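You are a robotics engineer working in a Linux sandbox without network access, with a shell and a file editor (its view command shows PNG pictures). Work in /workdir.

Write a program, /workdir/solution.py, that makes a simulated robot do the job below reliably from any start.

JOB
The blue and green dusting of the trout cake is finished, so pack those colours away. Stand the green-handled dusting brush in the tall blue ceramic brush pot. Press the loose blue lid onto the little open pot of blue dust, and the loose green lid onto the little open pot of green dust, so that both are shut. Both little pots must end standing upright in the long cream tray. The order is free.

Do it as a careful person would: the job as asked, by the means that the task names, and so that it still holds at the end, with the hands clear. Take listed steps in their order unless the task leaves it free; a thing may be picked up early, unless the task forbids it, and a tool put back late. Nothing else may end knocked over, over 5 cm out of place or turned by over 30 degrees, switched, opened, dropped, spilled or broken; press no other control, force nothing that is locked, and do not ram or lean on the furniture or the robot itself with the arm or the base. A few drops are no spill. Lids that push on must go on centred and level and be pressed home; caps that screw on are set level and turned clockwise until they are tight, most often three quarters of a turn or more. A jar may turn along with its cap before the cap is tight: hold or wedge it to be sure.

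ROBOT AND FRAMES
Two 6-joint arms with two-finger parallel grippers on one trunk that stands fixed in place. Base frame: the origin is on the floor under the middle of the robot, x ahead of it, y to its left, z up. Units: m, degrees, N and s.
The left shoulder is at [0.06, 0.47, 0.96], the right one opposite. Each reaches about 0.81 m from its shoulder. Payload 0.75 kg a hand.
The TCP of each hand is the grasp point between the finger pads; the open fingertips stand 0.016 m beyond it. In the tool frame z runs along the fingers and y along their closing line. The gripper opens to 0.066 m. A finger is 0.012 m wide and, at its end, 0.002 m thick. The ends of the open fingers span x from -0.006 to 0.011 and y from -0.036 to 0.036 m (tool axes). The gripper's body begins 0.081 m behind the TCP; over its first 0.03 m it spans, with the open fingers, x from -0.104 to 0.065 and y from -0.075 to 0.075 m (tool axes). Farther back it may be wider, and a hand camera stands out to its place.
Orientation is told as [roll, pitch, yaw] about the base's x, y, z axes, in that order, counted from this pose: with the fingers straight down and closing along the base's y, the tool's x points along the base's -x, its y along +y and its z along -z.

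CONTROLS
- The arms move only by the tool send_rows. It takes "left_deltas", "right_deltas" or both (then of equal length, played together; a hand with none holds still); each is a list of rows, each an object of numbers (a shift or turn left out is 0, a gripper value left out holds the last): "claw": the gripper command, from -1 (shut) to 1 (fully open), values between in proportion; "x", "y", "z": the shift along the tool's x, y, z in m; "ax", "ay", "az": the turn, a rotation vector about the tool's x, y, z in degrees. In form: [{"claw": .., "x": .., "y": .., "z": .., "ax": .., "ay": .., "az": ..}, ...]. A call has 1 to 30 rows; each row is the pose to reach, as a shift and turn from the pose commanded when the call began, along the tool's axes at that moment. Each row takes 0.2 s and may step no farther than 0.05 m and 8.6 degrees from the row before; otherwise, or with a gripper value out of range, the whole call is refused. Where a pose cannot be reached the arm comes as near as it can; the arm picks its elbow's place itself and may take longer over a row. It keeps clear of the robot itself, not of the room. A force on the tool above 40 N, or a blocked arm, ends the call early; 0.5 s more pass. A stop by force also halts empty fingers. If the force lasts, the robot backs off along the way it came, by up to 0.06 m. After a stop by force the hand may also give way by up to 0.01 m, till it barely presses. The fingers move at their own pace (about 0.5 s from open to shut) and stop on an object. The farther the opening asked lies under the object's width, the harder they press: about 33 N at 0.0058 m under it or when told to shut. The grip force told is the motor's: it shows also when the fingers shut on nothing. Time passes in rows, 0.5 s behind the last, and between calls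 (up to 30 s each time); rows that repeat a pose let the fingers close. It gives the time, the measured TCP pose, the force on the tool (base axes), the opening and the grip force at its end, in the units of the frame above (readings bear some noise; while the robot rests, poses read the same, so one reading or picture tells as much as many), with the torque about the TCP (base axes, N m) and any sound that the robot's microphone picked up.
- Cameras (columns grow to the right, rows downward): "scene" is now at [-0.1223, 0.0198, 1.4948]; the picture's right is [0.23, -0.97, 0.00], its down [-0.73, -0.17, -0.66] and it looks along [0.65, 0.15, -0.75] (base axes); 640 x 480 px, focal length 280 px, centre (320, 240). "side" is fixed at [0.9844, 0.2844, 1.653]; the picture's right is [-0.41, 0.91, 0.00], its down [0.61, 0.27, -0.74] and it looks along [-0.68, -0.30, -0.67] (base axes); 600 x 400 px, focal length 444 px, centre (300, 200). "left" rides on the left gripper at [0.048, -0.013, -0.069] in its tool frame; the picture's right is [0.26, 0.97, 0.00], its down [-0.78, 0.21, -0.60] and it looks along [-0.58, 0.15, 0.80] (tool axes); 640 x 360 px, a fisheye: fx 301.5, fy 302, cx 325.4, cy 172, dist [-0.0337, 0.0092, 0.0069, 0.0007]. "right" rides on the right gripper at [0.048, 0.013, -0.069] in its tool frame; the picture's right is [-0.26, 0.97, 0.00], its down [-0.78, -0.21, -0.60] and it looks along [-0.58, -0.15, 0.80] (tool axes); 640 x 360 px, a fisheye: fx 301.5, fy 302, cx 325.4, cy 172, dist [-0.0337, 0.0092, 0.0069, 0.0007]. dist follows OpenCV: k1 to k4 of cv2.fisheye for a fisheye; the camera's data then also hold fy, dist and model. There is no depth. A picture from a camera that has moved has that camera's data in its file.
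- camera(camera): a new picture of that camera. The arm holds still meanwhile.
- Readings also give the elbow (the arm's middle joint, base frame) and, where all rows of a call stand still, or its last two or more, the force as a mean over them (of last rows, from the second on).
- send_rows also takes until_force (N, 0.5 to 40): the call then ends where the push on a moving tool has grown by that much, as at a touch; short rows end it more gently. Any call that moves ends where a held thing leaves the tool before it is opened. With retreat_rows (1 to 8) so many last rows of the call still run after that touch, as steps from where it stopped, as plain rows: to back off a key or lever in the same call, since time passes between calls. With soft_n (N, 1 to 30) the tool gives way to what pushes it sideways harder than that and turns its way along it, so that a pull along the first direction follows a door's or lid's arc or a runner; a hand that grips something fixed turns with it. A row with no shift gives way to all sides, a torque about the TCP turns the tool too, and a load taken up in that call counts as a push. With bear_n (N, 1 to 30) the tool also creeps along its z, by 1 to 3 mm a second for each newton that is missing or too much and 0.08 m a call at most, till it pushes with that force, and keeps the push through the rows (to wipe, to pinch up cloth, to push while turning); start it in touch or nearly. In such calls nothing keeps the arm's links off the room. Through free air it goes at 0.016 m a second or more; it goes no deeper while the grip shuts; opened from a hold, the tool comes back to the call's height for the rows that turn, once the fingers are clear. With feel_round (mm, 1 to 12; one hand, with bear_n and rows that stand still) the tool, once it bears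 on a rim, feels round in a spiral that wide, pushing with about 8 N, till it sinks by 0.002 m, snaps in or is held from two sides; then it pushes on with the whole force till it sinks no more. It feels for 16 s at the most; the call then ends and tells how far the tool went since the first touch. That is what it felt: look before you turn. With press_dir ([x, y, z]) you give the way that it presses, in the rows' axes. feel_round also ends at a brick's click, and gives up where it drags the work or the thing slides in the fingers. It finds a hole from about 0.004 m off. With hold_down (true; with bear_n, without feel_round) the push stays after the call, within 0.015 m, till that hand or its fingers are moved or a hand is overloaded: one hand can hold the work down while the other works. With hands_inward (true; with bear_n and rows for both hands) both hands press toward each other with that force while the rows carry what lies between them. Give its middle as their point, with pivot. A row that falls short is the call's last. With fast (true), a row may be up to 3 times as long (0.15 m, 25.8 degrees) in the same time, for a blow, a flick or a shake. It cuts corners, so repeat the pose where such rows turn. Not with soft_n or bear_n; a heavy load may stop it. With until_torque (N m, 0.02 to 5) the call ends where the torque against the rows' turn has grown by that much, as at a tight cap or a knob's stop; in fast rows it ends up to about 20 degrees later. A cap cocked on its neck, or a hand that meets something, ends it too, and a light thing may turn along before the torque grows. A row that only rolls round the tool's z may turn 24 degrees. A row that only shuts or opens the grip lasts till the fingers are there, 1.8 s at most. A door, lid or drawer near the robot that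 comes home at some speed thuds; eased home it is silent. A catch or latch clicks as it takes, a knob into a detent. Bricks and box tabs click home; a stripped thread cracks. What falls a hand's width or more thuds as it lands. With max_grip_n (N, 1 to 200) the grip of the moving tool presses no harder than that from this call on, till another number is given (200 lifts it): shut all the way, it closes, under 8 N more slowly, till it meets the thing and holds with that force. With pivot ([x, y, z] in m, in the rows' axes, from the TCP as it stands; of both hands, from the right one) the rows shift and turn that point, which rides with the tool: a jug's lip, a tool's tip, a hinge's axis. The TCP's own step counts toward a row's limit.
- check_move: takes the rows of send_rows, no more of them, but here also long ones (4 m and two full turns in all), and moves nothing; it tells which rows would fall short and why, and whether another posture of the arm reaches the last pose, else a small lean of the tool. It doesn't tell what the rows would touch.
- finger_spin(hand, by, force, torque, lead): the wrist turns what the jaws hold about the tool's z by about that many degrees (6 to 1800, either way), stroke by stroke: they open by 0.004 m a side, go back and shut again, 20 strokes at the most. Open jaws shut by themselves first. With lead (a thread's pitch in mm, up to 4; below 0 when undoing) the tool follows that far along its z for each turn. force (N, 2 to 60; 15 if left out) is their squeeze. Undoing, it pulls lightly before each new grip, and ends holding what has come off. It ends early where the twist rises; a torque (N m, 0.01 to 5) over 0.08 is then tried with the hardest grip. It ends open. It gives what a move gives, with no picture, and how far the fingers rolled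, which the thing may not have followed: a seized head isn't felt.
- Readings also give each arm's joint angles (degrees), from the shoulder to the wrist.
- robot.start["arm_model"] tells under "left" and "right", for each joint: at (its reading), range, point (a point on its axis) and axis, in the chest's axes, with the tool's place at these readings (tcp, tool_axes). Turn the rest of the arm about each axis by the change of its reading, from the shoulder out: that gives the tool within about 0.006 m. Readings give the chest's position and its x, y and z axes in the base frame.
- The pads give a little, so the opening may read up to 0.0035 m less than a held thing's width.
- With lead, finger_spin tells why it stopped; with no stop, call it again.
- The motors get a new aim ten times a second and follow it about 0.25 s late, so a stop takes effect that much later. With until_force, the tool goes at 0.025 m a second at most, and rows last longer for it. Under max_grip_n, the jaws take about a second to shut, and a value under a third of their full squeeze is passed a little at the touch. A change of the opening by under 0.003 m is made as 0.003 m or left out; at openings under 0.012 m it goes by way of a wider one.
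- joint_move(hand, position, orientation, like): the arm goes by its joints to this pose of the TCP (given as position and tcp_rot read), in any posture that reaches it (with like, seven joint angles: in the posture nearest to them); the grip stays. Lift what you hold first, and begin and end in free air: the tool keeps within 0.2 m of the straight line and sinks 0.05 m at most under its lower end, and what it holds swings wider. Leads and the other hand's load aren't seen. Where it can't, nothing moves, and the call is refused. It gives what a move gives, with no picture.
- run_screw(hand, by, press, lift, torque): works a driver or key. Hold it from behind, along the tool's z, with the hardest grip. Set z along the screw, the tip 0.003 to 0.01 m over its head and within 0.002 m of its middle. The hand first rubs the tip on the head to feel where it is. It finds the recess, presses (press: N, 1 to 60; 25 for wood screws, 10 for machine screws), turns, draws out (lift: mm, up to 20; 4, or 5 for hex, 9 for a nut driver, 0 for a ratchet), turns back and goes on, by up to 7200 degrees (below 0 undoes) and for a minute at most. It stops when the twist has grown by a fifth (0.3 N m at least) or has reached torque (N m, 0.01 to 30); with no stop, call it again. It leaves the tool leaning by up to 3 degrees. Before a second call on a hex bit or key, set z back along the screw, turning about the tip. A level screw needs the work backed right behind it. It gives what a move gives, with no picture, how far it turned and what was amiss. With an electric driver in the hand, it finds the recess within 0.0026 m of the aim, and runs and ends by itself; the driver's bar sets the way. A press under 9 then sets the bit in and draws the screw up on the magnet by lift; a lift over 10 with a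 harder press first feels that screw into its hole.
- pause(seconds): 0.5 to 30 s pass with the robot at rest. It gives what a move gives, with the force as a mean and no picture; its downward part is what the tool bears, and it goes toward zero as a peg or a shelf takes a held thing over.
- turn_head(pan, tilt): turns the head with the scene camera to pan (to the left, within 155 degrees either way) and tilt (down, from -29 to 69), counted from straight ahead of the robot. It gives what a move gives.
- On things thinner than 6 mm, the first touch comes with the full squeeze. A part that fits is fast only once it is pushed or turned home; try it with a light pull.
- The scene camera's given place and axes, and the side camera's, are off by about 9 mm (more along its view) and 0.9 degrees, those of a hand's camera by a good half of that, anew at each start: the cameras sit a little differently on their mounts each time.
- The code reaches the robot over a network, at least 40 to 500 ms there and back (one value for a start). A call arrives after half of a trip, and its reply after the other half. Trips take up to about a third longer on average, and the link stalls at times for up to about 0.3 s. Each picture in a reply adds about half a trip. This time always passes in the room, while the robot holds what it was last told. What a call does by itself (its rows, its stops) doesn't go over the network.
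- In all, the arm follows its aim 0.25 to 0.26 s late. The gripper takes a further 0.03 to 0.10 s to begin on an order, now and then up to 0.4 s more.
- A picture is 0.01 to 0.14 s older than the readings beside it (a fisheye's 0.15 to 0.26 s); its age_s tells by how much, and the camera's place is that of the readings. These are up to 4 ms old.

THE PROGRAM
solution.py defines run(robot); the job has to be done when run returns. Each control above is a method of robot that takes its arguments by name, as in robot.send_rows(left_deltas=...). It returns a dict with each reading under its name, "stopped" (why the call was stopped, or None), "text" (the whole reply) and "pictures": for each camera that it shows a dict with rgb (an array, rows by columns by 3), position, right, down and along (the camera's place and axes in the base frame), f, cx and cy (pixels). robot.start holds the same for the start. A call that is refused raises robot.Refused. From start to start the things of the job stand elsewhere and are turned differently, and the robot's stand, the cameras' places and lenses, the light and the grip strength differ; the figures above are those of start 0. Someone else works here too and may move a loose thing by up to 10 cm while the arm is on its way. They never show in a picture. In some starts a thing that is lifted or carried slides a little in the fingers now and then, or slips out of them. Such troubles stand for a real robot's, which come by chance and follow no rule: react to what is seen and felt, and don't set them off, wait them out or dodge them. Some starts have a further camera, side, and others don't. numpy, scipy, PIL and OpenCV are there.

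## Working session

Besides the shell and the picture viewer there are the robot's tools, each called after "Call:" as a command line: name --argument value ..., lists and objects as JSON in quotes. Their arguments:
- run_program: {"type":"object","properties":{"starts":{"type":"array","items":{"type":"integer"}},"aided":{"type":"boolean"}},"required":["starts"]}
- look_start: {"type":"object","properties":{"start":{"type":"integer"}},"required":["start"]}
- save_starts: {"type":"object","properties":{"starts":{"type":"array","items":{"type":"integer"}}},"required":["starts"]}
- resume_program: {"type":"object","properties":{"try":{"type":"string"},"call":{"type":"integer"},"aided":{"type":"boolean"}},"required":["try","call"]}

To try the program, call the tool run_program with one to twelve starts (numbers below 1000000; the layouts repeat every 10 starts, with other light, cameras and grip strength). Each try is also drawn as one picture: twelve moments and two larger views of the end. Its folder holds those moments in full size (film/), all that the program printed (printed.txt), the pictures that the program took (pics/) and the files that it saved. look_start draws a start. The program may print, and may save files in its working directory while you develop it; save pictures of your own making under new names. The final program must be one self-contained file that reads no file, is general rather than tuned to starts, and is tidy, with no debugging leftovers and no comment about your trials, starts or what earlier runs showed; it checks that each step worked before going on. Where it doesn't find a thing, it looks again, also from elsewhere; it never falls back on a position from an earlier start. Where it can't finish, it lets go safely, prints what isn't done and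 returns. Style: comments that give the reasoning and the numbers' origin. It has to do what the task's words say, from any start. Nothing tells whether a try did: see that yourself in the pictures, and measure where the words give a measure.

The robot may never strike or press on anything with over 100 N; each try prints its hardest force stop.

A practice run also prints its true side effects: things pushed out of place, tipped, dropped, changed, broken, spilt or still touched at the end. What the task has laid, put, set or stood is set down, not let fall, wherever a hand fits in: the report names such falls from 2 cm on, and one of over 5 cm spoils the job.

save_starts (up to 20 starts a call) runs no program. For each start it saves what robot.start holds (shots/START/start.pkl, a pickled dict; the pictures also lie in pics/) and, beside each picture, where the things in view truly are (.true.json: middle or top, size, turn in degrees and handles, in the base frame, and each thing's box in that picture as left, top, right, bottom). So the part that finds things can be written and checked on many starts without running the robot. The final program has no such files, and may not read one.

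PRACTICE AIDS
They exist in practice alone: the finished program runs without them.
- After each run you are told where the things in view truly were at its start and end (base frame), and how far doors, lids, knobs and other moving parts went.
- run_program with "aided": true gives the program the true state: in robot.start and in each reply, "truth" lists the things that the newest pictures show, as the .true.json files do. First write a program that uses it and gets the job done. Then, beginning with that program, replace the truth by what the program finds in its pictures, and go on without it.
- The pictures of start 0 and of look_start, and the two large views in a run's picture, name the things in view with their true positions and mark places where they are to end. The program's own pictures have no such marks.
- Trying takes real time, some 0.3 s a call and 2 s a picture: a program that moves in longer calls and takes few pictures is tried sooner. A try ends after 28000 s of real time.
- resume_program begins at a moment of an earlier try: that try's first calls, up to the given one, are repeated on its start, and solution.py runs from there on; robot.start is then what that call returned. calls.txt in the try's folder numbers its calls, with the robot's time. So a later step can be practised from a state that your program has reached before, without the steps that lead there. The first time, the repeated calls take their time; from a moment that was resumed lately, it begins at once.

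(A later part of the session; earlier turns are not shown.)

Call:
run_program --starts '[44,47]' --aided true

```text
start 44: the program ran to its end; ended at 440 s after 235 calls; force stops 0; side effects: none; picture: runs/030_start44/film.png
truly, at the start (base frame, m): dusting brush middle [0.325, 0.21, 0.898], turned 6.0 degrees; brush pot middle [0.336, 0.073, 0.944], turned 93.0 degrees; blue dust pot middle [0.564, 0.252, 0.954], turned 60.0 degrees; pot tray top [0.515, 0.155, 0.895], turned -161.0 degrees; green dust pot middle [0.522, 0.336, 0.954], turned 34.0 degrees; green pot lid middle [0.47, 0.365, 0.942], turned 93.0 degrees; blue pot lid middle [0.583, 0.301, 0.942], turned 93.0 degrees; pink dust pot middle [0.374, -0.201, 0.906], turned 113.0 degrees; trout cake middle [0.549, 0.487, 0.979], turned 118.0 degrees; pot tray middle [0.515, 0.155, 0.899], turned -161.0 degrees; wooden turntable middle [0.512, 0.508, 0.919], turned to -0.0 degrees (shut 0.0, open 360.0); cake board middle [0.561, 0.489, 0.934], turned 118.0 degrees; work sheet middle [0.453, -0.171, 0.892], its own corners [[0.621, -0.352, 0.892], [0.572, 0.045, 0.892], [0.285, 0.009, 0.892], [0.334, -0.388, 0.892]], 100% lying open; flat brush middle [0.426, -0.023, 0.895], turned -81.0 degrees
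truly, at the end (base frame, m): dusting brush middle [0.325, 0.21, 0.898], turned 6.0 degrees; brush pot middle [0.336, 0.073, 0.944], turned 93.0 degrees; blue dust pot middle [0.603, 0.26, 0.954], turned 66.0 degrees; pot tray top [0.515, 0.155, 0.895], turned -161.0 degrees; green dust pot middle [0.551, 0.332, 0.954], turned 27.0 degrees; trout cake middle [0.552, 0.492, 0.979], turned 126.0 degrees; wooden turntable middle [0.512, 0.508, 0.919], turned to 8.2 degrees (shut 0.0, open 360.0); green pot lid middle [0.551, 0.332, 0.967], turned 53.0 degrees; cake board middle [0.563, 0.496, 0.934], turned 126.0 degrees; pink dust pot middle [0.374, -0.201, 0.906], turned 113.0 degrees; blue pot lid middle [0.603, 0.26, 0.967], turned 66.0 degrees; work sheet middle [0.453, -0.171, 0.892], its own corners [[0.621, -0.352, 0.892], [0.572, 0.045, 0.892], [0.285, 0.009, 0.892], [0.334, -0.388, 0.892]], 100% lying open
truly, parts that move: wooden turntable turns from 0 (shut) to 360 (open) degrees: -0 at the start, -0 to 9.3 on the way, 8.2 at the end
FORCED t 148.3 [-0.9, 0.4, -2.2] D [0.0, 2.6, 1.0, 0.1, 0.5, -0.1] F [-3.0, 2.0, 25.0] w 0.0324 32.3
FORCED t 185.2 [-1.8, 0.7, -5.2] D [0.1, 2.3, 0.9, 0.1, 0.3, -0.0] F [-1.0, 1.0, 25.0] w 0.0326 32.8
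Trouble: the green open pot is not where it was.
FORCED t 283.7 [-1.2, -0.4, -2.5] D [-0.0, 2.8, 1.0, 0.0, 0.2, -0.1] F [-6.0, 2.0, 23.0] w 0.0324 33.4
FORCED t 320.9 [-0.8, -0.1, -2.4] D [-0.0, 2.8, 1.0, 0.0, 0.4, 0.1] F [-11.0, 3.0, 22.0] w 0.0324 33.4
FORCED t 355.8 [-1.0, -1.8, -3.4] D [-0.1, 2.2, 0.7, -0.1, 0.4, 0.0] F [8.0, -3.0, 26.0] w 0.0324 33.7 heard: snap
FORCED t 415.4 [0.3, 0.2, -1.8] D [0.0, 0.3, 0.4, 0.1, -0.0, 0.0] F [10.0, -3.0, 14.0] w 0.0324 32.6 heard: snap
Both pots are shut and stand in the tray; the brush stands in its pot.

start 47: the program ran to its end; ended at 212 s after 130 calls; force stops 0; side effects: none; picture: runs/030_start47/film.png
truly, at the start (base frame, m): dusting brush middle [0.42, 0.216, 0.913], turned 0.0 degrees; brush pot middle [0.418, 0.079, 0.959], turned 87.0 degrees; blue dust pot middle [0.662, 0.235, 0.969], turned 54.0 degrees; pot tray top [0.663, 0.177, 0.91], turned 12.0 degrees; green dust pot middle [0.629, 0.323, 0.969], turned 28.0 degrees; pink dust pot middle [0.43, -0.197, 0.921], turned 107.0 degrees; green pot lid middle [0.579, 0.357, 0.957], turned 87.0 degrees; work sheet middle [0.511, -0.175, 0.907], its own corners [[0.661, -0.372, 0.907], [0.651, 0.028, 0.907], [0.361, 0.021, 0.907], [0.371, -0.379, 0.907]], 100% lying open
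truly, at the end (base frame, m): dusting brush middle [0.42, 0.216, 0.913], turned 0.0 degrees; brush pot middle [0.418, 0.079, 0.959], turned 87.0 degrees; blue dust pot middle [0.665, 0.235, 0.969], turned 54.0 degrees; pot tray top [0.663, 0.177, 0.91], turned 12.0 degrees; green dust pot middle [0.631, 0.323, 0.969], turned 25.0 degrees; trout cake middle [0.67, 0.471, 0.995], turned 113.0 degrees; pink dust pot middle [0.43, -0.197, 0.921], turned 107.0 degrees; green pot lid middle [0.631, 0.323, 0.982], turned 50.0 degrees; wooden turntable middle [0.636, 0.495, 0.934], turned to 0.4 degrees (shut 0.0, open 360.0); cake board middle [0.682, 0.472, 0.949], turned 113.0 degrees; work sheet middle [0.511, -0.175, 0.907], its own corners [[0.661, -0.372, 0.907], [0.651, 0.028, 0.907], [0.361, 0.021, 0.907], [0.371, -0.379, 0.907]], 100% lying open
truly, parts that move: wooden turntable turns from 0 (shut) to 360 (open) degrees: -0 at the start, -0.6 to 0.4 on the way, 0.4 at the end
FORCED t 129.1 [-2.0, -0.1, -4.3] D [-0.1, 2.7, 0.7, 0.1, 0.9, -0.1] F [5.0, -1.0, 24.0] w 0.0324 32.8 heard: snap
FORCED t 189.4 [-3.8, -0.6, -6.1] D [-0.0, 2.9, 0.9, -0.2, 1.2, 0.2] F [-8.0, 2.0, 20.0] w 0.0321 32.9 heard: snap
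Both pots are shut and stand in the tray; the brush stands in its pot.
```

```bash
cd /workdir && for s in 44 47; do grep '^seat\|^FORCED\|TRUE lid-pot \[-\?[0-9]\.[0-9], -\?[0-9]\.\|^==\|^push\|^held' runs/030_start$s/dev.txt | sed 's/ D \[[^]]*\]//' | cut -c1-100 | uniq | head -60; done
```

```text
== shut green 72.9
held [1.3, 0.0, -0.3] [-1.7, -0.1, 0.2] 0.53 lean 11 view 28
held [-1.7, -0.1, 0.2] [-1.3, -0.3, 0.1] 0.68 lean 13 view 29
seat t 135.4 [3.4, -0.9, 3.2] F [-5.0, 1.0, 5.0] w 0.0324 33.2
     TRUE lid-pot [3.2, -0.2, 16.0] 0 pot [0.527, 0.336, 0.954] 0 1.7
FORCED t 148.3 [-0.9, 0.4, -2.2] F [-3.0, 2.0, 25.0] w 0.0324 32.3
     TRUE lid-pot [4.1, 0.1, 15.0] 13 pot [0.525, 0.336, 0.954] 0 0.9
push rise 26.2 t 150.4 [3.5, -0.4, 1.5] F [0.0, 0.0, 7.0] w 0.0324 32.9
     TRUE lid-pot [4.1, 0.1, 15.0] 13 pot [0.526, 0.336, 0.954] 0 1.3
held [-1.7, -0.1, 0.2] [-3.2, 0.3, 0.6] 0.46 lean 12 view 31
seat t 172.5 [-1.3, -0.0, 4.2] F [2.0, -1.0, 10.0] w 0.0324 32.6
     TRUE lid-pot [-3.9, -1.1, 18.0] 8 pot [0.526, 0.336, 0.954] 1 1.4
FORCED t 185.2 [-1.8, 0.7, -5.2] F [-1.0, 1.0, 25.0] w 0.0326 32.8
     TRUE lid-pot [-8.2, -0.2, 14.0] 18 pot [0.529, 0.336, 0.954] 0 2.3
push rise 23.7 t 187.3 [-2.9, 1.1, -1.1] F [-11.0, 4.0, 0.0] w 0.0326 33.3
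held [-1.7, -0.1, 0.2] [-2.6, -0.1, 0.4] 0.65 lean 12 view 33
== shut green 223.1
held [1.6, 0.0, -0.5] [-0.1, -0.2, -0.2] 0.58 lean 11 view 42
held [-0.1, -0.2, -0.2] [0.2, -0.3, -0.3] 0.68 lean 12 view 43
seat t 270.8 [3.3, -0.7, 3.5] F [-19.0, 5.0, -2.0] w 0.0324 33.3
     TRUE lid-pot [4.4, -0.9, 17.0] 0 pot [0.549, 0.331, 0.954] 0 5.5
FORCED t 283.7 [-1.2, -0.4, -2.5] F [-6.0, 2.0, 23.0] w 0.0324 33.4
     TRUE lid-pot [4.1, 0.1, 15.0] 14 pot [0.547, 0.33, 0.954] 0 4.7
push rise 26.1 t 285.9 [3.9, -0.6, 1.3] F [2.0, -0.0, 8.0] w 0.0324 33.1
     TRUE lid-pot [4.1, 0.1, 15.0] 13 pot [0.549, 0.33, 0.954] 0 5.4
held [-0.1, -0.2, -0.2] [-1.6, 0.5, 0.1] 0.52 lean 12 view 45
seat t 308.0 [-2.2, 0.5, 2.4] F [-3.0, 1.0, 8.0] w 0.0326 32.9
     TRUE lid-pot [-4.1, -0.1, 17.0] 0 pot [0.548, 0.33, 0.954] 0 5.2
FORCED t 320.9 [-0.8, -0.1, -2.4] F [-11.0, 3.0, 22.0] w 0.0324 33.4
     TRUE lid-pot [-4.1, -0.1, 15.0] 13 pot [0.547, 0.33, 0.954] 0 4.9
push rise 25.4 t 323.0 [-2.9, 0.5, 0.5] F [-17.0, 4.0, -0.0] w 0.0324 32.7
     TRUE lid-pot [-5.1, -0.4, 15.0] 13 pot [0.548, 0.33, 0.954] 0 5.1
held [-0.1, -0.2, -0.2] [0.2, -0.4, -0.3] 0.65 lean 12 view 47
seat t 345.0 [-0.6, 2.4, 1.5] F [-11.0, 2.0, 2.0] w 0.0324 32.7
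     TRUE lid-pot [-2.2, 0.4, 15.0] 9 pot [0.552, 0.332, 0.955] 8 9.3
FORCED t 355.8 [-1.0, -1.8, -3.4] F [8.0, -3.0, 26.0] w 0.0324 33.7 heard: snap
     TRUE lid-pot [0.0, 0.0, 13.0] 0 pot [0.548, 0.331, 0.954] 0 7.3
push rise 23.1 t 357.9 [-1.1, 0.9, -1.6] F [-7.0, 2.0, 6.0] w 0.0324 33.2
     TRUE lid-pot [0.0, 0.0, 13.0] 0 pot [0.549, 0.331, 0.954] 0 7.5
== shut blue 364.1
held [1.8, -0.0, -0.2] [-0.7, -0.1, 0.4] 0.76 lean 15 view 56
held [-0.7, -0.1, 0.4] [-0.4, -0.2, 0.1] 0.81 lean 16 view 57
seat t 411.1 [1.0, -0.6, 1.8] F [-21.0, 7.0, -3.0] w 0.0324 33.1
     TRUE lid-pot [0.0, 0.0, 15.0] 2 pot [0.602, 0.26, 0.954] 1 8.2
FORCED t 415.4 [0.3, 0.2, -1.8] F [10.0, -3.0, 14.0] w 0.0324 32.6 heard: snap
     TRUE lid-pot [0.0, 0.0, 13.0] 0 pot [0.551, 0.332, 0.954] 0 8.2
     TRUE lid-pot [0.0, 0.0, 13.0] 1 pot [0.602, 0.26, 0.954] 0 8.2
push rise 24.6 t 417.5 [1.8, -0.1, 0.1] F [11.0, -4.0, 12.0] w 0.0324 33.0
     TRUE lid-pot [0.0, 0.0, 13.0] 1 pot [0.603, 0.26, 0.954] 0 8.3
== inspect_tray 423.5
== shut green 63.2
held [-0.6, -0.0, 1.1] [-0.9, -0.1, 1.2] 0.71 lean 22 view 28
held [-0.9, -0.1, 1.2] [-0.6, -0.3, 0.9] 0.79 lean 24 view 29
seat t 119.3 [1.9, 0.5, 3.8] F [-7.0, 1.0, 5.0] w 0.0324 33.3
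     TRUE lid-pot [1.9, 0.5, 17.0] 1 pot [0.629, 0.323, 0.969] 1 -0.0
FORCED t 129.1 [-2.0, -0.1, -4.3] F [5.0, -1.0, 24.0] w 0.0324 32.8 heard: snap
     TRUE lid-pot [0.0, 0.0, 13.0] 1 pot [0.629, 0.323, 0.969] 0 -0.2
push rise 24.2 t 131.1 [0.7, 0.7, -0.4] F [-19.0, 4.0, -1.0] w 0.0324 32.6
     TRUE lid-pot [0.0, 0.0, 13.0] 1 pot [0.63, 0.323, 0.969] 0 0.1
== shut blue 136.8
held [0.6, 0.0, 0.5] [0.2, -0.1, 0.8] 0.86 lean 38 view 39
held [0.2, -0.1, 0.8] [0.6, -0.4, 0.3] 0.95 lean 40 view 40
seat t 179.6 [2.1, 0.4, 3.6] F [-25.0, 8.0, -5.0] w 0.0321 33.0
     TRUE lid-pot [2.8, 1.0, 17.0] 0 pot [0.663, 0.235, 0.969] 0 0.1
FORCED t 189.4 [-3.8, -0.6, -6.1] F [-8.0, 2.0, 20.0] w 0.0321 32.9 heard: snap
     TRUE lid-pot [0.0, 0.0, 13.0] 0 pot [0.629, 0.324, 0.969] 0 -0.2
     TRUE lid-pot [0.0, 0.0, 13.0] 0 pot [0.662, 0.236, 0.969] 0 -0.2
push rise 22.6 t 191.4 [-0.4, 0.5, -2.0] F [-18.0, 6.0, -0.0] w 0.0321 32.8
     TRUE lid-pot [-0.9, -0.3, 13.0] 0 pot [0.664, 0.236, 0.969] 0 0.2
== inspect_tray 197.1
```

```bash
cd /workdir && ls && cat mk && cat ed.py && wc -l src/*.py && cat src/g_job.py
```

```text
__pycache__
ba.py
ba0.pkl
ba2.pkl
ba2.py
ba4.pkl
c1.py
c2.py
c3.py
c4.py
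cam.py
dev.py
e1.py
e2.py
e3.py
e4.py
e5.py
e6.py
e7.py
e8.py
ed.py
ex.py
exp.py
exp2.py
fing.py
h1.py
h2.py
h3.py
h4.py
h5.py
h6.pkl
h6.py
j1.py
k1.py
k2.py
k3.py
k4.py
k5.py
k6.py
k7.py
k8.py
kin.py
lib0.py
mk
mont.py
mounts.pkl
off.py
p1.py
p2.py
p3.py
pics
plot.py
runs
sc.py
shots
solution.py
src
src_026
src_027
st.py
start0
t1.py
t10.py
t2.py
t3.py
t4.py
t5.py
t6.py
t7.py
t8.py
t9.py
tr.py
tray.pkl
v1.py
#!/bin/bash
# ./mk [exp.py] : dev build ; ./mk final : clean build (drops lines that end in #dev)
cd /workdir
if [ "$1" = final ]; then cat src/*.py | grep -v '#dev$' > solution.py; else cat src/*.py $1 dev.py > solution.py; fi
python3 -m py_compile solution.py && wc -l solution.py
def sub(f,*pairs):
    f=__import__('glob').glob('/workdir/src/'+f+'_*.py')[0] if len(f)==1 else f
    s=open(f).read()
    for a,b in zip(pairs[::2],pairs[1::2]):
        if isinstance(a,tuple):
            i=s.index(a[0]); j=s.index(a[1],i) if a[1] else len(s); s=s[:i]+b+s[j:]
        else:
            assert s.count(a)==1,(f,a,s.count(a)); s=s.replace(a,b)
    open(f,'w').write(s)
  148 src/a_head.py
  278 src/b_arm.py
  157 src/c_calib.py
  116 src/d_small.py
  144 src/e_big.py
  289 src/f_bench.py
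  442 src/g_job.py
 1574 total

# ---------------------------------------------------------------------------- the job

AJAR = 0.041        # 3.5 mm of play on each side of a lid
POT_GRIP = 0.0215   # the fingertips' height over a shut pot's foot: 3 mm under its lid
BRUSH_GRIP = 0.125  # from the handle's tip: where the brush balances, and still 30 mm over the jar's rim
BRUSH_AJAR = 0.034
# Either way round, the fingers lean towards the handle's tip by so many degrees. They lean the other
# way once the brush stands, so the hand needs to lie level at neither end.
BRUSH_HOLDS = list(itertools.product((1, -1), (0, 10, 20, 30, 38)))
LID_HOVER = 0.046   # a held lid's height over the pot's foot before the last descent: 17 mm over its rim
# Aims (mm ahead and to the left) for a lid that did not drop on. Distance is what the camera judges worst.
NUDGES = [(0, 0, 0), (-0.7, 0, 0), (0.9, 0, 0), (-1.9, 0, 0), (-0.5, 1, 0), (-0.5, -1, 0)]
TRIES = 3


class Packer(Bench):
    """The steps of the job. Each looks first, checks its result, and raises Trouble if that is wrong."""

    taken_from = None  # the pose in which the hand took what it holds
    held = None        # the foot of a held lid or pot, from the fingertips in tool axes
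    width = None       # of the held thing
    jar_from_head = None  # where the head's camera last saw the jar
    blocked = ()       # places in the tray that the hand did not get down to
    brush_done = False

    # Choosing grasps

    def best_pose(self, tip, lean, thing, usual=None):
        """The best axes for an open hand round a thing, and their merit; -1 if there is no room or reach.

        The merit is the clearance, up to an ample 10 mm, less 1 mm for each 20 degrees that the
        hand is turned from the arm's line, or for each 5 degrees from a usual yaw.
        """
        facing, asides = self.arm.towards(tip), np.arange(-70, 71, 10)
        usual, strictness = (facing, 5e-5) if usual is None else (usual, 2e-4)
        poses = [(tip, hand_axes(usual + aside, lean)) for aside in asides]
        rooms = self.clearance(poses, AJAR, [thing]).clip(None, 0.01)
        merits, hover = rooms - strictness * abs(asides), tip + UP * 0.025 + heading(facing) * 0.004
        for best in np.argsort(-merits):
            if rooms[best] > -0.003 and self.arm.solve(hover, poses[best][1]) is not None:
                return merits[best], poses[best][1]
        return -1, None

    def plan_carries(self, thing, source, targets, lean_cost, usual_yaw=None):
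        """For each target: a merit, and axes at both ends that differ only in yaw, so that the load stays level.

        The worse end counts most, and each degree of lean costs as much as lean_cost (m) of room.
        """
        starts = [(lean, *self.best_pose(source, lean, thing, usual_yaw)) for lean in range(10, 59, 4)]
        plans = []
        for target in targets:
            plan = -1, None, None
            for lean, start, at_source in starts:
                if 0.8 * start + 0.002 - lean * lean_cost > max(plan[0], -0.5):  # else no end could make it the best
                    end, at_target = self.best_pose(target, lean, thing)
                    merit = 0.8 * min(start, end) + 0.2 * max(start, end) - lean * lean_cost
                    if at_target is not None and merit > plan[0]:
                        plan = merit, at_source, at_target
            plans.append(plan)
        if all(plan[0] == -1 for plan in plans):
            raise OutOfReach(f"the {self.arm.side} hand has no room or reach for {thing}")
        return plans

    # Taking and putting

    def take(self, thing, axes, height):
        """Grip a small thing with the fingertips at a height over its foot, and lift it a little."""
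        arm = self.arm
        arm.grip(AJAR)
        self.travel(thing.foot + UP * (thing.height + 0.02), poised(axes))
        foot, share = thing.fit([arm.look()], thing.foot, 0.005)
        print('take', thing, mm(foot - thing.foot), round(share, 2), 'view', len(_LOG) - 1) #dev
        if share < 0.3 or apart(foot, thing.foot) > 0.0045:
            raise Trouble(f"{thing} is not where it was")
        (arm.descend if height else arm.touch_down)(thing.foot + UP * height, axes)
        say(arm, 'down', thing.foot) #dev
        self.close_on(thing, 2 * LID_RADIUS)
        self.held = (thing.foot - arm.tip) @ arm.axes * [1, 0, 1]  # the fingers have centred it
        self.held = self.see_held(thing, [arm.look()])
        self.load = self.held + ring(8) * thing.radius @ arm.axes
        thing.seen = False
        arm.move(arm.tip + UP * 0.015, arm.axes, 0.005)

    def close_on(self, thing, width):
        self.arm.grip(0)
        say(self.arm, 'grip', self.arm.tip) #dev
        self.taken_from, self.width = (self.arm.tip, self.arm.axes), width
        self.check_grip(thing)

    def check_grip(self, thing):
        # The pads give, so the opening reads up to 3.5 mm less than the thing's width.
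        if abs(self.arm.opening + 0.002 - self.width) > 0.004:
            raise Trouble(f"{thing} is not between the fingers")

    def see_held(self, thing, views):
        """How a small thing sits in the fingers now, since it may slide."""
        arm = self.arm
        self.check_grip(thing)
        views = [arm.carried(view) for view in views]
        foot, share = thing.fit(views, arm.tip + arm.axes @ self.held, 0.005, 0.0002, 0.02)
        print('held', mm(self.held), mm((foot - arm.tip) @ arm.axes), round(share, 2), 'lean', round(lean_of(arm.axes)), 'view', views[0].n) #dev
        # Beyond this lean the camera sees a held lid almost edge-on, which tells less than where it lay.
        return (foot - arm.tip) @ arm.axes if share > 0.35 and lean_of(arm.axes) < 48 else self.held

    def let_go(self, away):
        self.arm.grip(AJAR)
        self.taken_from, self.load = None, np.zeros((0, 3))
        self.arm.move(self.arm.tip + away, self.arm.axes, 0.006)

    def recover(self):
        """After trouble: put back what the hand still holds, and get clear."""
        arm = self.arm
        try:
            if self.taken_from and arm.opening > 0.003:
                tip, axes = self.taken_from
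                if np.linalg.norm(arm.tip - tip) > 0.005:
                    self.travel(tip + UP * 0.02, axes)
                    arm.descend(tip, axes)
                self.let_go(UP * 0.02)
        except Trouble as trouble:
            print(f"While putting back: {trouble}.")
            arm.grip(AJAR)
        self.taken_from, self.load = None, np.zeros((0, 3))
        arm.rise_to(self.top + 0.15)
        arm.set_aim()
        arm.grip(OPEN)

    # Lids

    def behind_lid(self, view, held):
        """The picture without the part that the held lid covers."""
        view = copy.copy(view)
        view.clear = view.clear.copy()
        tip, axes, _ = self.arm.true_pose(view.joints)
        rim = tip + axes @ held + ring(24) * (LID_RADIUS + 0.0012)
        pixels = view.project(np.r_[rim, rim + UP * LID_HEIGHT])
        cv2.fillConvexPoly(view.clear, cv2.convexHull(np.round(pixels).astype(np.int32)), 0)
        return view

    def plan_lid(self, lid, pot):
        # The trout lies along the middle of its board, so there fingers that close that way stay off its fins.
        facing, along = self.arm.towards(lid.foot), abs((lid.foot - self.board.top) @ self.board.axes[:, 0])
        usual_yaw = facing + wrapped(self.board.yaw + 90 - facing, 180) if along < 0.13 else None
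        # Lean is dear here: the steeper the camera looks, the better it measures lid and pot.
        return self.plan_carries(lid, lid.foot + UP * 0.004, [pot.foot + UP * SHUT_LID], 2e-4, usual_yaw)[0][1:]

    def shut(self, colour):
        arm, lid, pot = self.arm, self.lids[colour], self.pots[colour]
        arm.grip(OPEN)
        self.locate(pot)
        self.locate(lid)
        at_lid, at_pot = self.plan_lid(lid, pot)
        step = pot.foot[2] - lid.foot[2]
        step *= abs(step) > 0.002  # less is the error of measuring two things on one surface
        self.take(lid, at_lid, 0.0005 if lid.foot[2] > self.on_surface(lid.foot)[2] + 0.015 else 0)
        arm.snapped = False
        # A held lid seems nearer than it is, by 0.03 mm for each degree of lean.
        nudges = (np.array(NUDGES) + [-0.03 * lean_of(at_pot), 0, 0]) / 1000 @ turn(UP, bearing(at_pot[:, 1]) - 90).T
        if not any(self.seat(lid, pot, at_pot, lid.foot[2] + step, nudge) for nudge in nudges):
            raise Trouble(f"{lid} would not go on")
        pot.become("shut pot")
        self.taken_from = arm.tip, arm.axes
        self.let_go(UP * 0.025)

    def seat(self, lid, pot, axes, level, nudge):
        """Lower the lid; within 1.3 mm of the middle it drops over the rim. Tells whether it then snapped home."""
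        arm = self.arm
        # The lid hides what lies straight ahead of the camera, so look past it on both sides, where there is room.
        views = []
        for side in (1, -1) if (arm.tip - pot.foot) @ axes[:, 1] > 0 else (-1, 1):
            aside = self.clear_over(pot.foot + at_height(axes @ [-0.003, 0.045 * side, -0.042], 0.04), axes, 0.006)
            if aside[2] < pot.foot[2] + 0.07 and arm.solve(aside, axes) is not None:
                self.travel(aside, axes)
                views.append(arm.look())
        self.travel(pot.foot + UP * LID_HOVER - axes @ self.held + nudge, poised(axes))
        views.append(arm.look())
        held = self.see_held(lid, views)
        views = [self.behind_lid(view, held) for view in views]
        if not self.sight(pot, views, pot.foot, level) or pot.fit(views[-1:], pot.foot, 0.002)[1] < 0.35:
            raise Trouble(f"{pot} is not where it was")
        seated = pot.foot + UP * SHUT_LID - axes @ held
        print('over', len(views), mm((seated + nudge - arm.tip) @ turn(UP, arm.towards(seated)))) #dev
        if apart(seated + nudge, arm.tip) > 0.004:
            arm.move(at_height(seated + nudge, arm.tip[2]), poised(axes))
        arm.descend(seated + nudge, axes, 0.0002)
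        say(arm, 'seat', seated); tsay(arm, pot.colour) #dev
        arm.push(arm.joints, 4)
        say(arm, f'push rise {mm(arm.tip[2] - self.taken_from[0][2])}', seated); tsay(arm, pot.colour) #dev
        self.check_grip(lid)
        # The hand rose by the pot's height if the lid lies on the rim, by 2.4 mm less if it has dropped.
        rise = arm.tip[2] - self.taken_from[0][2] - (level - lid.foot[2])
        if rise < POT_HEIGHT - 0.0012:
            self.press()
        if not arm.snapped:
            arm.move(arm.tip + UP * 0.014, axes, 0.005)
        return arm.snapped

    def press(self):
        """Press ever harder, up to a little over the 25 N that a push fit may take, until it snaps."""
        joints = self.arm.joints.copy()
        for newtons in (8, 14, 20, 25, 30):
            if not self.arm.snapped:
                self.arm.push(joints, newtons)
                say(self.arm, f'press {newtons}', self.arm.true_pose(joints)[0]) #dev
        self.arm.push(joints, 2)

    # Into the tray

    def plan_stow(self, pot):
        """The pot's place in the tray, and the hand's axes at the pot and there."""
        places, rooms = self.tray_floor()
        plans = self.plan_carries(pot, pot.foot + UP * POT_GRIP, places + UP * POT_GRIP, 7e-5)
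        merits = np.minimum([plan[0] for plan in plans], rooms - 0.005) + 0.03 * rooms
        for place in self.blocked:
            merits -= 0.004 * (apart(places, place) < 0.01)
        other, = (other for other in self.pots.values() if other is not pot)
        # The second pot needs a gap for a finger beside the first, and a place that is as good.
        feet, their_merits = (other.foot[None], 1) if self.in_tray(other) else (places, merits.clip(-0.02))
        gaps = apart(places[:, None], feet) - 2 * LID_RADIUS
        pairs = np.minimum(np.minimum(merits[:, None], their_merits), gaps - 0.007) - 0.1 * (gaps < 0.004)
        best = (pairs.max(1) + 0.2 * merits).argmax()
        if self.in_tray(other) and gaps[best, 0] < 0.004:
            raise OutOfReach(f"the {self.arm.side} hand reaches no free place in the tray")
        print('plan', mm(places[best]), mm([plans[best][0], rooms[best]]), [round(np.degrees(np.arccos(-plans[best][1][2, 2])))]) #dev
        return places[best], *plans[best][1:]

    def in_tray(self, pot):
        return self.tray and pot.seen and self.tray.beside(pot.foot) < -POT_RADIUS and pot.foot[2] < self.tray.top[2]

    def inspect_tray(self):
        """Look where the tray is now, and whether the pots that stood in it still do."""
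        stowed = [pot for pot in self.pots.values() if self.in_tray(pot)]
        views = self.locate_tray()
        for pot in stowed:
            if self.spot_small(pot, views, pot.foot, 0.008)[1] < 0.35:
                self.locate(pot)

    def stow(self, colour):
        arm, pot = self.arm, self.pots[colour]
        arm.grip(OPEN)
        self.inspect_tray()
        self.locate(pot)
        if self.in_tray(pot):
            return
        place, at_pot, at_tray = self.plan_stow(pot)
        self.take(pot, at_pot, POT_GRIP)
        pot.foot = place
        self.travel(pot.foot + UP * 0.025 - at_tray @ self.held, poised(at_tray))
        self.check_grip(pot)
        self.blocked += place,
        arm.touch_down(pot.foot - at_tray @ self.held, at_tray)
        self.blocked = self.blocked[:-1]
        say(arm, 'set', pot.foot - at_tray @ self.held); tsay(arm, pot.colour) #dev
        self.let_go(UP * 0.025)
        arm.grip(OPEN)
        self.locate(pot)
        if not self.in_tray(pot):
            raise Trouble(f"{pot} is not in the tray")

    # The brush

    def locate_brush(self, views):
        near = self.jar.top
        for half in (0.1, 0.2, 0.35):
            end, yaw, score = find_brush(views, at_height(near, self.top + HANDLE_HEIGHT), 0.4, [self.board, self.jar])
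            print('brush', mm(end), yaw, round(score, 2)) #dev
            if score > 0.4:
                near = end + heading(yaw) * BRUSH_LENGTH / 2
            views = self.overview(at_height(near, self.top), half)
            end, yaw, score = find_brush(views, at_height(near, self.top + HANDLE_HEIGHT), 0.22, [self.board, self.jar])
            print('brush', mm(end), yaw, round(score, 2), 'view', views[0].n) #dev
            if score > 0.6:
                return end, yaw
        raise Trouble("the brush was not found")

    def plan_brush(self, grip, bristles, holds=BRUSH_HOLDS):
        """The hold, the axes with the brush lying and standing, and the fingertips' places over the jar and in it.

        The brush goes in slanting across the jar, as it will come to rest.
        """
        arm, plans = self.arm, []
        floor = self.jar.top + UP * (JAR_FLOOR - JAR_HEIGHT)
        for (way, lean), slant, yaw in itertools.product(holds, (12, 20), range(0, 360, 15)):
            grasp, standing = hand_axes(bristles + 90 + 90 * way, way * lean), hand_axes(yaw, way * (lean + slant - 90))
            shaft = standing @ grasp.T @ heading(bristles)
            over = self.jar.top + UP * 0.015 + shaft * BRUSH_GRIP
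            inside = floor + shaft * BRUSH_GRIP - at_height(shaft, 0) * JAR_HEIGHT / 2
            poses = [(grip + UP * 0.03, grasp), (over, standing), (inside, standing), (grip, grasp)]
            joints = list(itertools.takewhile(lambda angles: angles is not None, (arm.solve(*pose) for pose in poses)))
            if len(joints) == len(poses):
                room = self.clearance(poses[:3], BRUSH_AJAR).clip(None, 0.015).sum()
                merit = room + 0.005 * way - 0.002 * abs(joints[1] - joints[0]).max() - 3e-4 * abs(lean - 30)
                plans.append((merit, (way, lean), grasp, standing, over, inside))
        if not plans:
            raise OutOfReach(f"the {arm.side} arm can't reach from the brush to its pot")
        print('plan brush', max(plans, key=lambda plan: plan[0])[:2]) #dev
        return max(plans, key=lambda plan: plan[0])[1:]

    def jar_has_moved(self):
        """The fingers hide the jar, so the head watches it. Its camera's errors cancel in a difference."""
        before, now = self.jar_from_head, self.spot_jar([head_view(self.arm.robot)], 0.15, 0.35)
        if now is None or (before is not None and apart(before, now) < 0.018):
            return False
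        self.jar_from_head = now
        if before is not None:
            self.jar.top = self.jar.top + now - before
        return before is not None

    def brush_in_jar(self, views):
        """Whether a green streak shows in the jar's mouth."""
        grid = square_grid(self.jar.top, 0.06, 0.001)
        areas = []
        for view in views:
            green = ndimage.white_tophat(tint(sample(view.log, view.project(grid)), "green"), 21)
            areas.append(((green > 0.15) & view.sees(grid) & (self.jar.beside(grid) < 0)).sum())
        print('in jar', areas, 'view', views[0].n) #dev
        return max(areas) > 40  # mm²; in some pictures the bristles or a finger hide the handle

    def stand_brush(self):
        arm = self.arm
        arm.grip(OPEN)
        views = self.locate_jar()
        self.brush_up = self.brush_done = self.brush_in_jar(views)
        if self.brush_done:
            return
        self.withdraw()
        self.jar_from_head = self.spot_jar([head_view(arm.robot)], 0.06)
        end, bristles = self.locate_brush(views + self.survey_views)
        grip = at_height(end, self.top) + heading(bristles) * BRUSH_GRIP
        hold, grasp, *_ = self.plan_brush(grip, bristles)
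        arm.grip(BRUSH_AJAR)
        self.travel(grip + UP * 0.03, grasp)
        if self.jar_has_moved() or not handle_shows(arm.look(), end, bristles):
            raise Trouble("the brush or its pot is not where it was")
        arm.touch_down(grip, grasp)
        say(arm, 'down', grip) #dev
        self.close_on("the brush", 0.009)
        self.load = (end + heading(bristles) * np.linspace(0, BRUSH_LENGTH, 12)[:, None] - arm.tip) @ arm.axes
        arm.move(grip + UP * 0.02, grasp, 0.005)
        for _ in range(TRIES):
            self.check_grip("the brush")
            *_, standing, over, inside = self.plan_brush(grip, bristles, [hold])
            self.travel(over, standing)
            if not self.jar_has_moved():
                break
        self.check_grip("the brush")
        arm.look(); bsay(arm) #dev
        arm.move(inside, standing, 0.008, learn=False)
        say(arm, 'in', inside); bsay(arm) #dev
        self.let_go(-standing[:, 2] * 0.06)
        self.brush_up = True
        self.brush_done = self.brush_in_jar(self.locate_jar())
        if not self.brush_done:
            raise Trouble("the brush is not in its pot")

    # The whole job

    def to_do(self):
        """The steps that are left, by name, with their arguments."""
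        steps = {}
        for colour in ("green", "blue"):
            if self.pots[colour].kind == "open pot":
                steps[f"shut the {colour} pot and put it in the tray"] = self.shut, colour
            elif not self.in_tray(self.pots[colour]):
                steps[f"put the {colour} pot in the tray"] = self.stow, colour
        if not self.brush_done:  # last, since the standing brush would be in the way
            steps["stand the brush in its pot"] = self.stand_brush,
        return steps

    def attempt(self, step, *arguments):
        """Do a step, or get clear if it fails. Tells whether it was within this arm's reach."""
        print('==', step.__name__, *arguments, self.arm.reply['time']) #dev
        try:
            step(*arguments)
        except (Trouble, self.arm.robot.Refused) as trouble:
            print(f"Trouble: {trouble}.")
            self.recover()
            return not isinstance(trouble, OutOfReach)
        return True

    def work(self):
        """Try each step up to TRIES times. Someone may move things, so the last act is a look at the tray."""
        tries, inspected = collections.Counter(), False
        while True:
            steps = [(name, step) for name, step in self.to_do().items() if tries[name] < TRIES]
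            if not steps and inspected:
                return
            name, step = steps[0] if steps else ("inspect", (self.inspect_tray,))
            tries[name] += 1 if self.attempt(*step) else 2
            inspected = not steps


def park(arm):
    """Draw the hand back to its shoulder; first up, over anything that stands on the worktop."""
    arm.set_aim()
    arm.rise_to(TOP_GUESS + BRUSH_LENGTH + 0.04)
    arm.move(arm.shoulder + PARKED, FINGERS_DOWN, 0.035)


def glance(robot, tilt):
    """Roughly where the little pots and the brush pot are, from the head's camera."""
    views = []
    for pan in (0, 35, -35):
        robot.turn_head(pan=pan, tilt=tilt)
        views.append(head_view(robot))
    reach = square_grid(np.array([0.0, 0.0, TOP_GUESS]), 1.1, 0.006).reshape(-1, 3)
    reach = reach[abs(reach[:, 0] - 0.53) < 0.3]
    jar, q = search(jar_scores, views, None, reach)
    print('head jar', mm(jar), round(q, 2)) #dev
    reach = reach[apart(reach, jar) > 0.12] + UP * BOARD_HEIGHT
    blue, q = search(pot_scores, views, "blue", reach)
    print('head blue', mm(blue), round(q, 2)) #dev
    green, q = search(pot_scores, views, "green", reach[apart(reach, blue) < 0.2])
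    print('head green', mm(green), round(q, 2)) #dev
    robot.turn_head(pan=float(bearing(blue + jar)), tilt=45)
    return (blue + green) / 2, jar


def run(robot):
    """The nearer arm does the job. What is left goes to the other one, or to the same one calibrated anew."""
    packer = None
    for tilt in (45, 55, 35):
        try:
            readings = robot.pause(seconds=0.5)
            arms = [Arm(robot, side, readings) for side in ("left", "right")]
            for arm in arms:
                park(arm)
            if packer is None or not any(pot.seen for pot in packer.pots.values()):
                spot, jar = glance(robot, tilt)
            arm, other = sorted(arms, key=lambda arm: apart(spot, arm.shoulder))
            if packer and packer.arm.side == arm.side and apart(spot, other.shoulder) < REACH:
                arm = other
            packer = Packer(arm, spot, jar, packer)
            packer.work()
            packer.withdraw()
        except (Trouble, robot.Refused) as trouble:
            print(f"Trouble: {trouble}.")
        if packer and not packer.to_do():
            print("Both pots are shut and stand in the tray; the brush stands in its pot.")
            return
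    print("Not done: " + "; ".join(packer.to_do() if packer else ["the whole job, since its things were not found"]) + ".")
```

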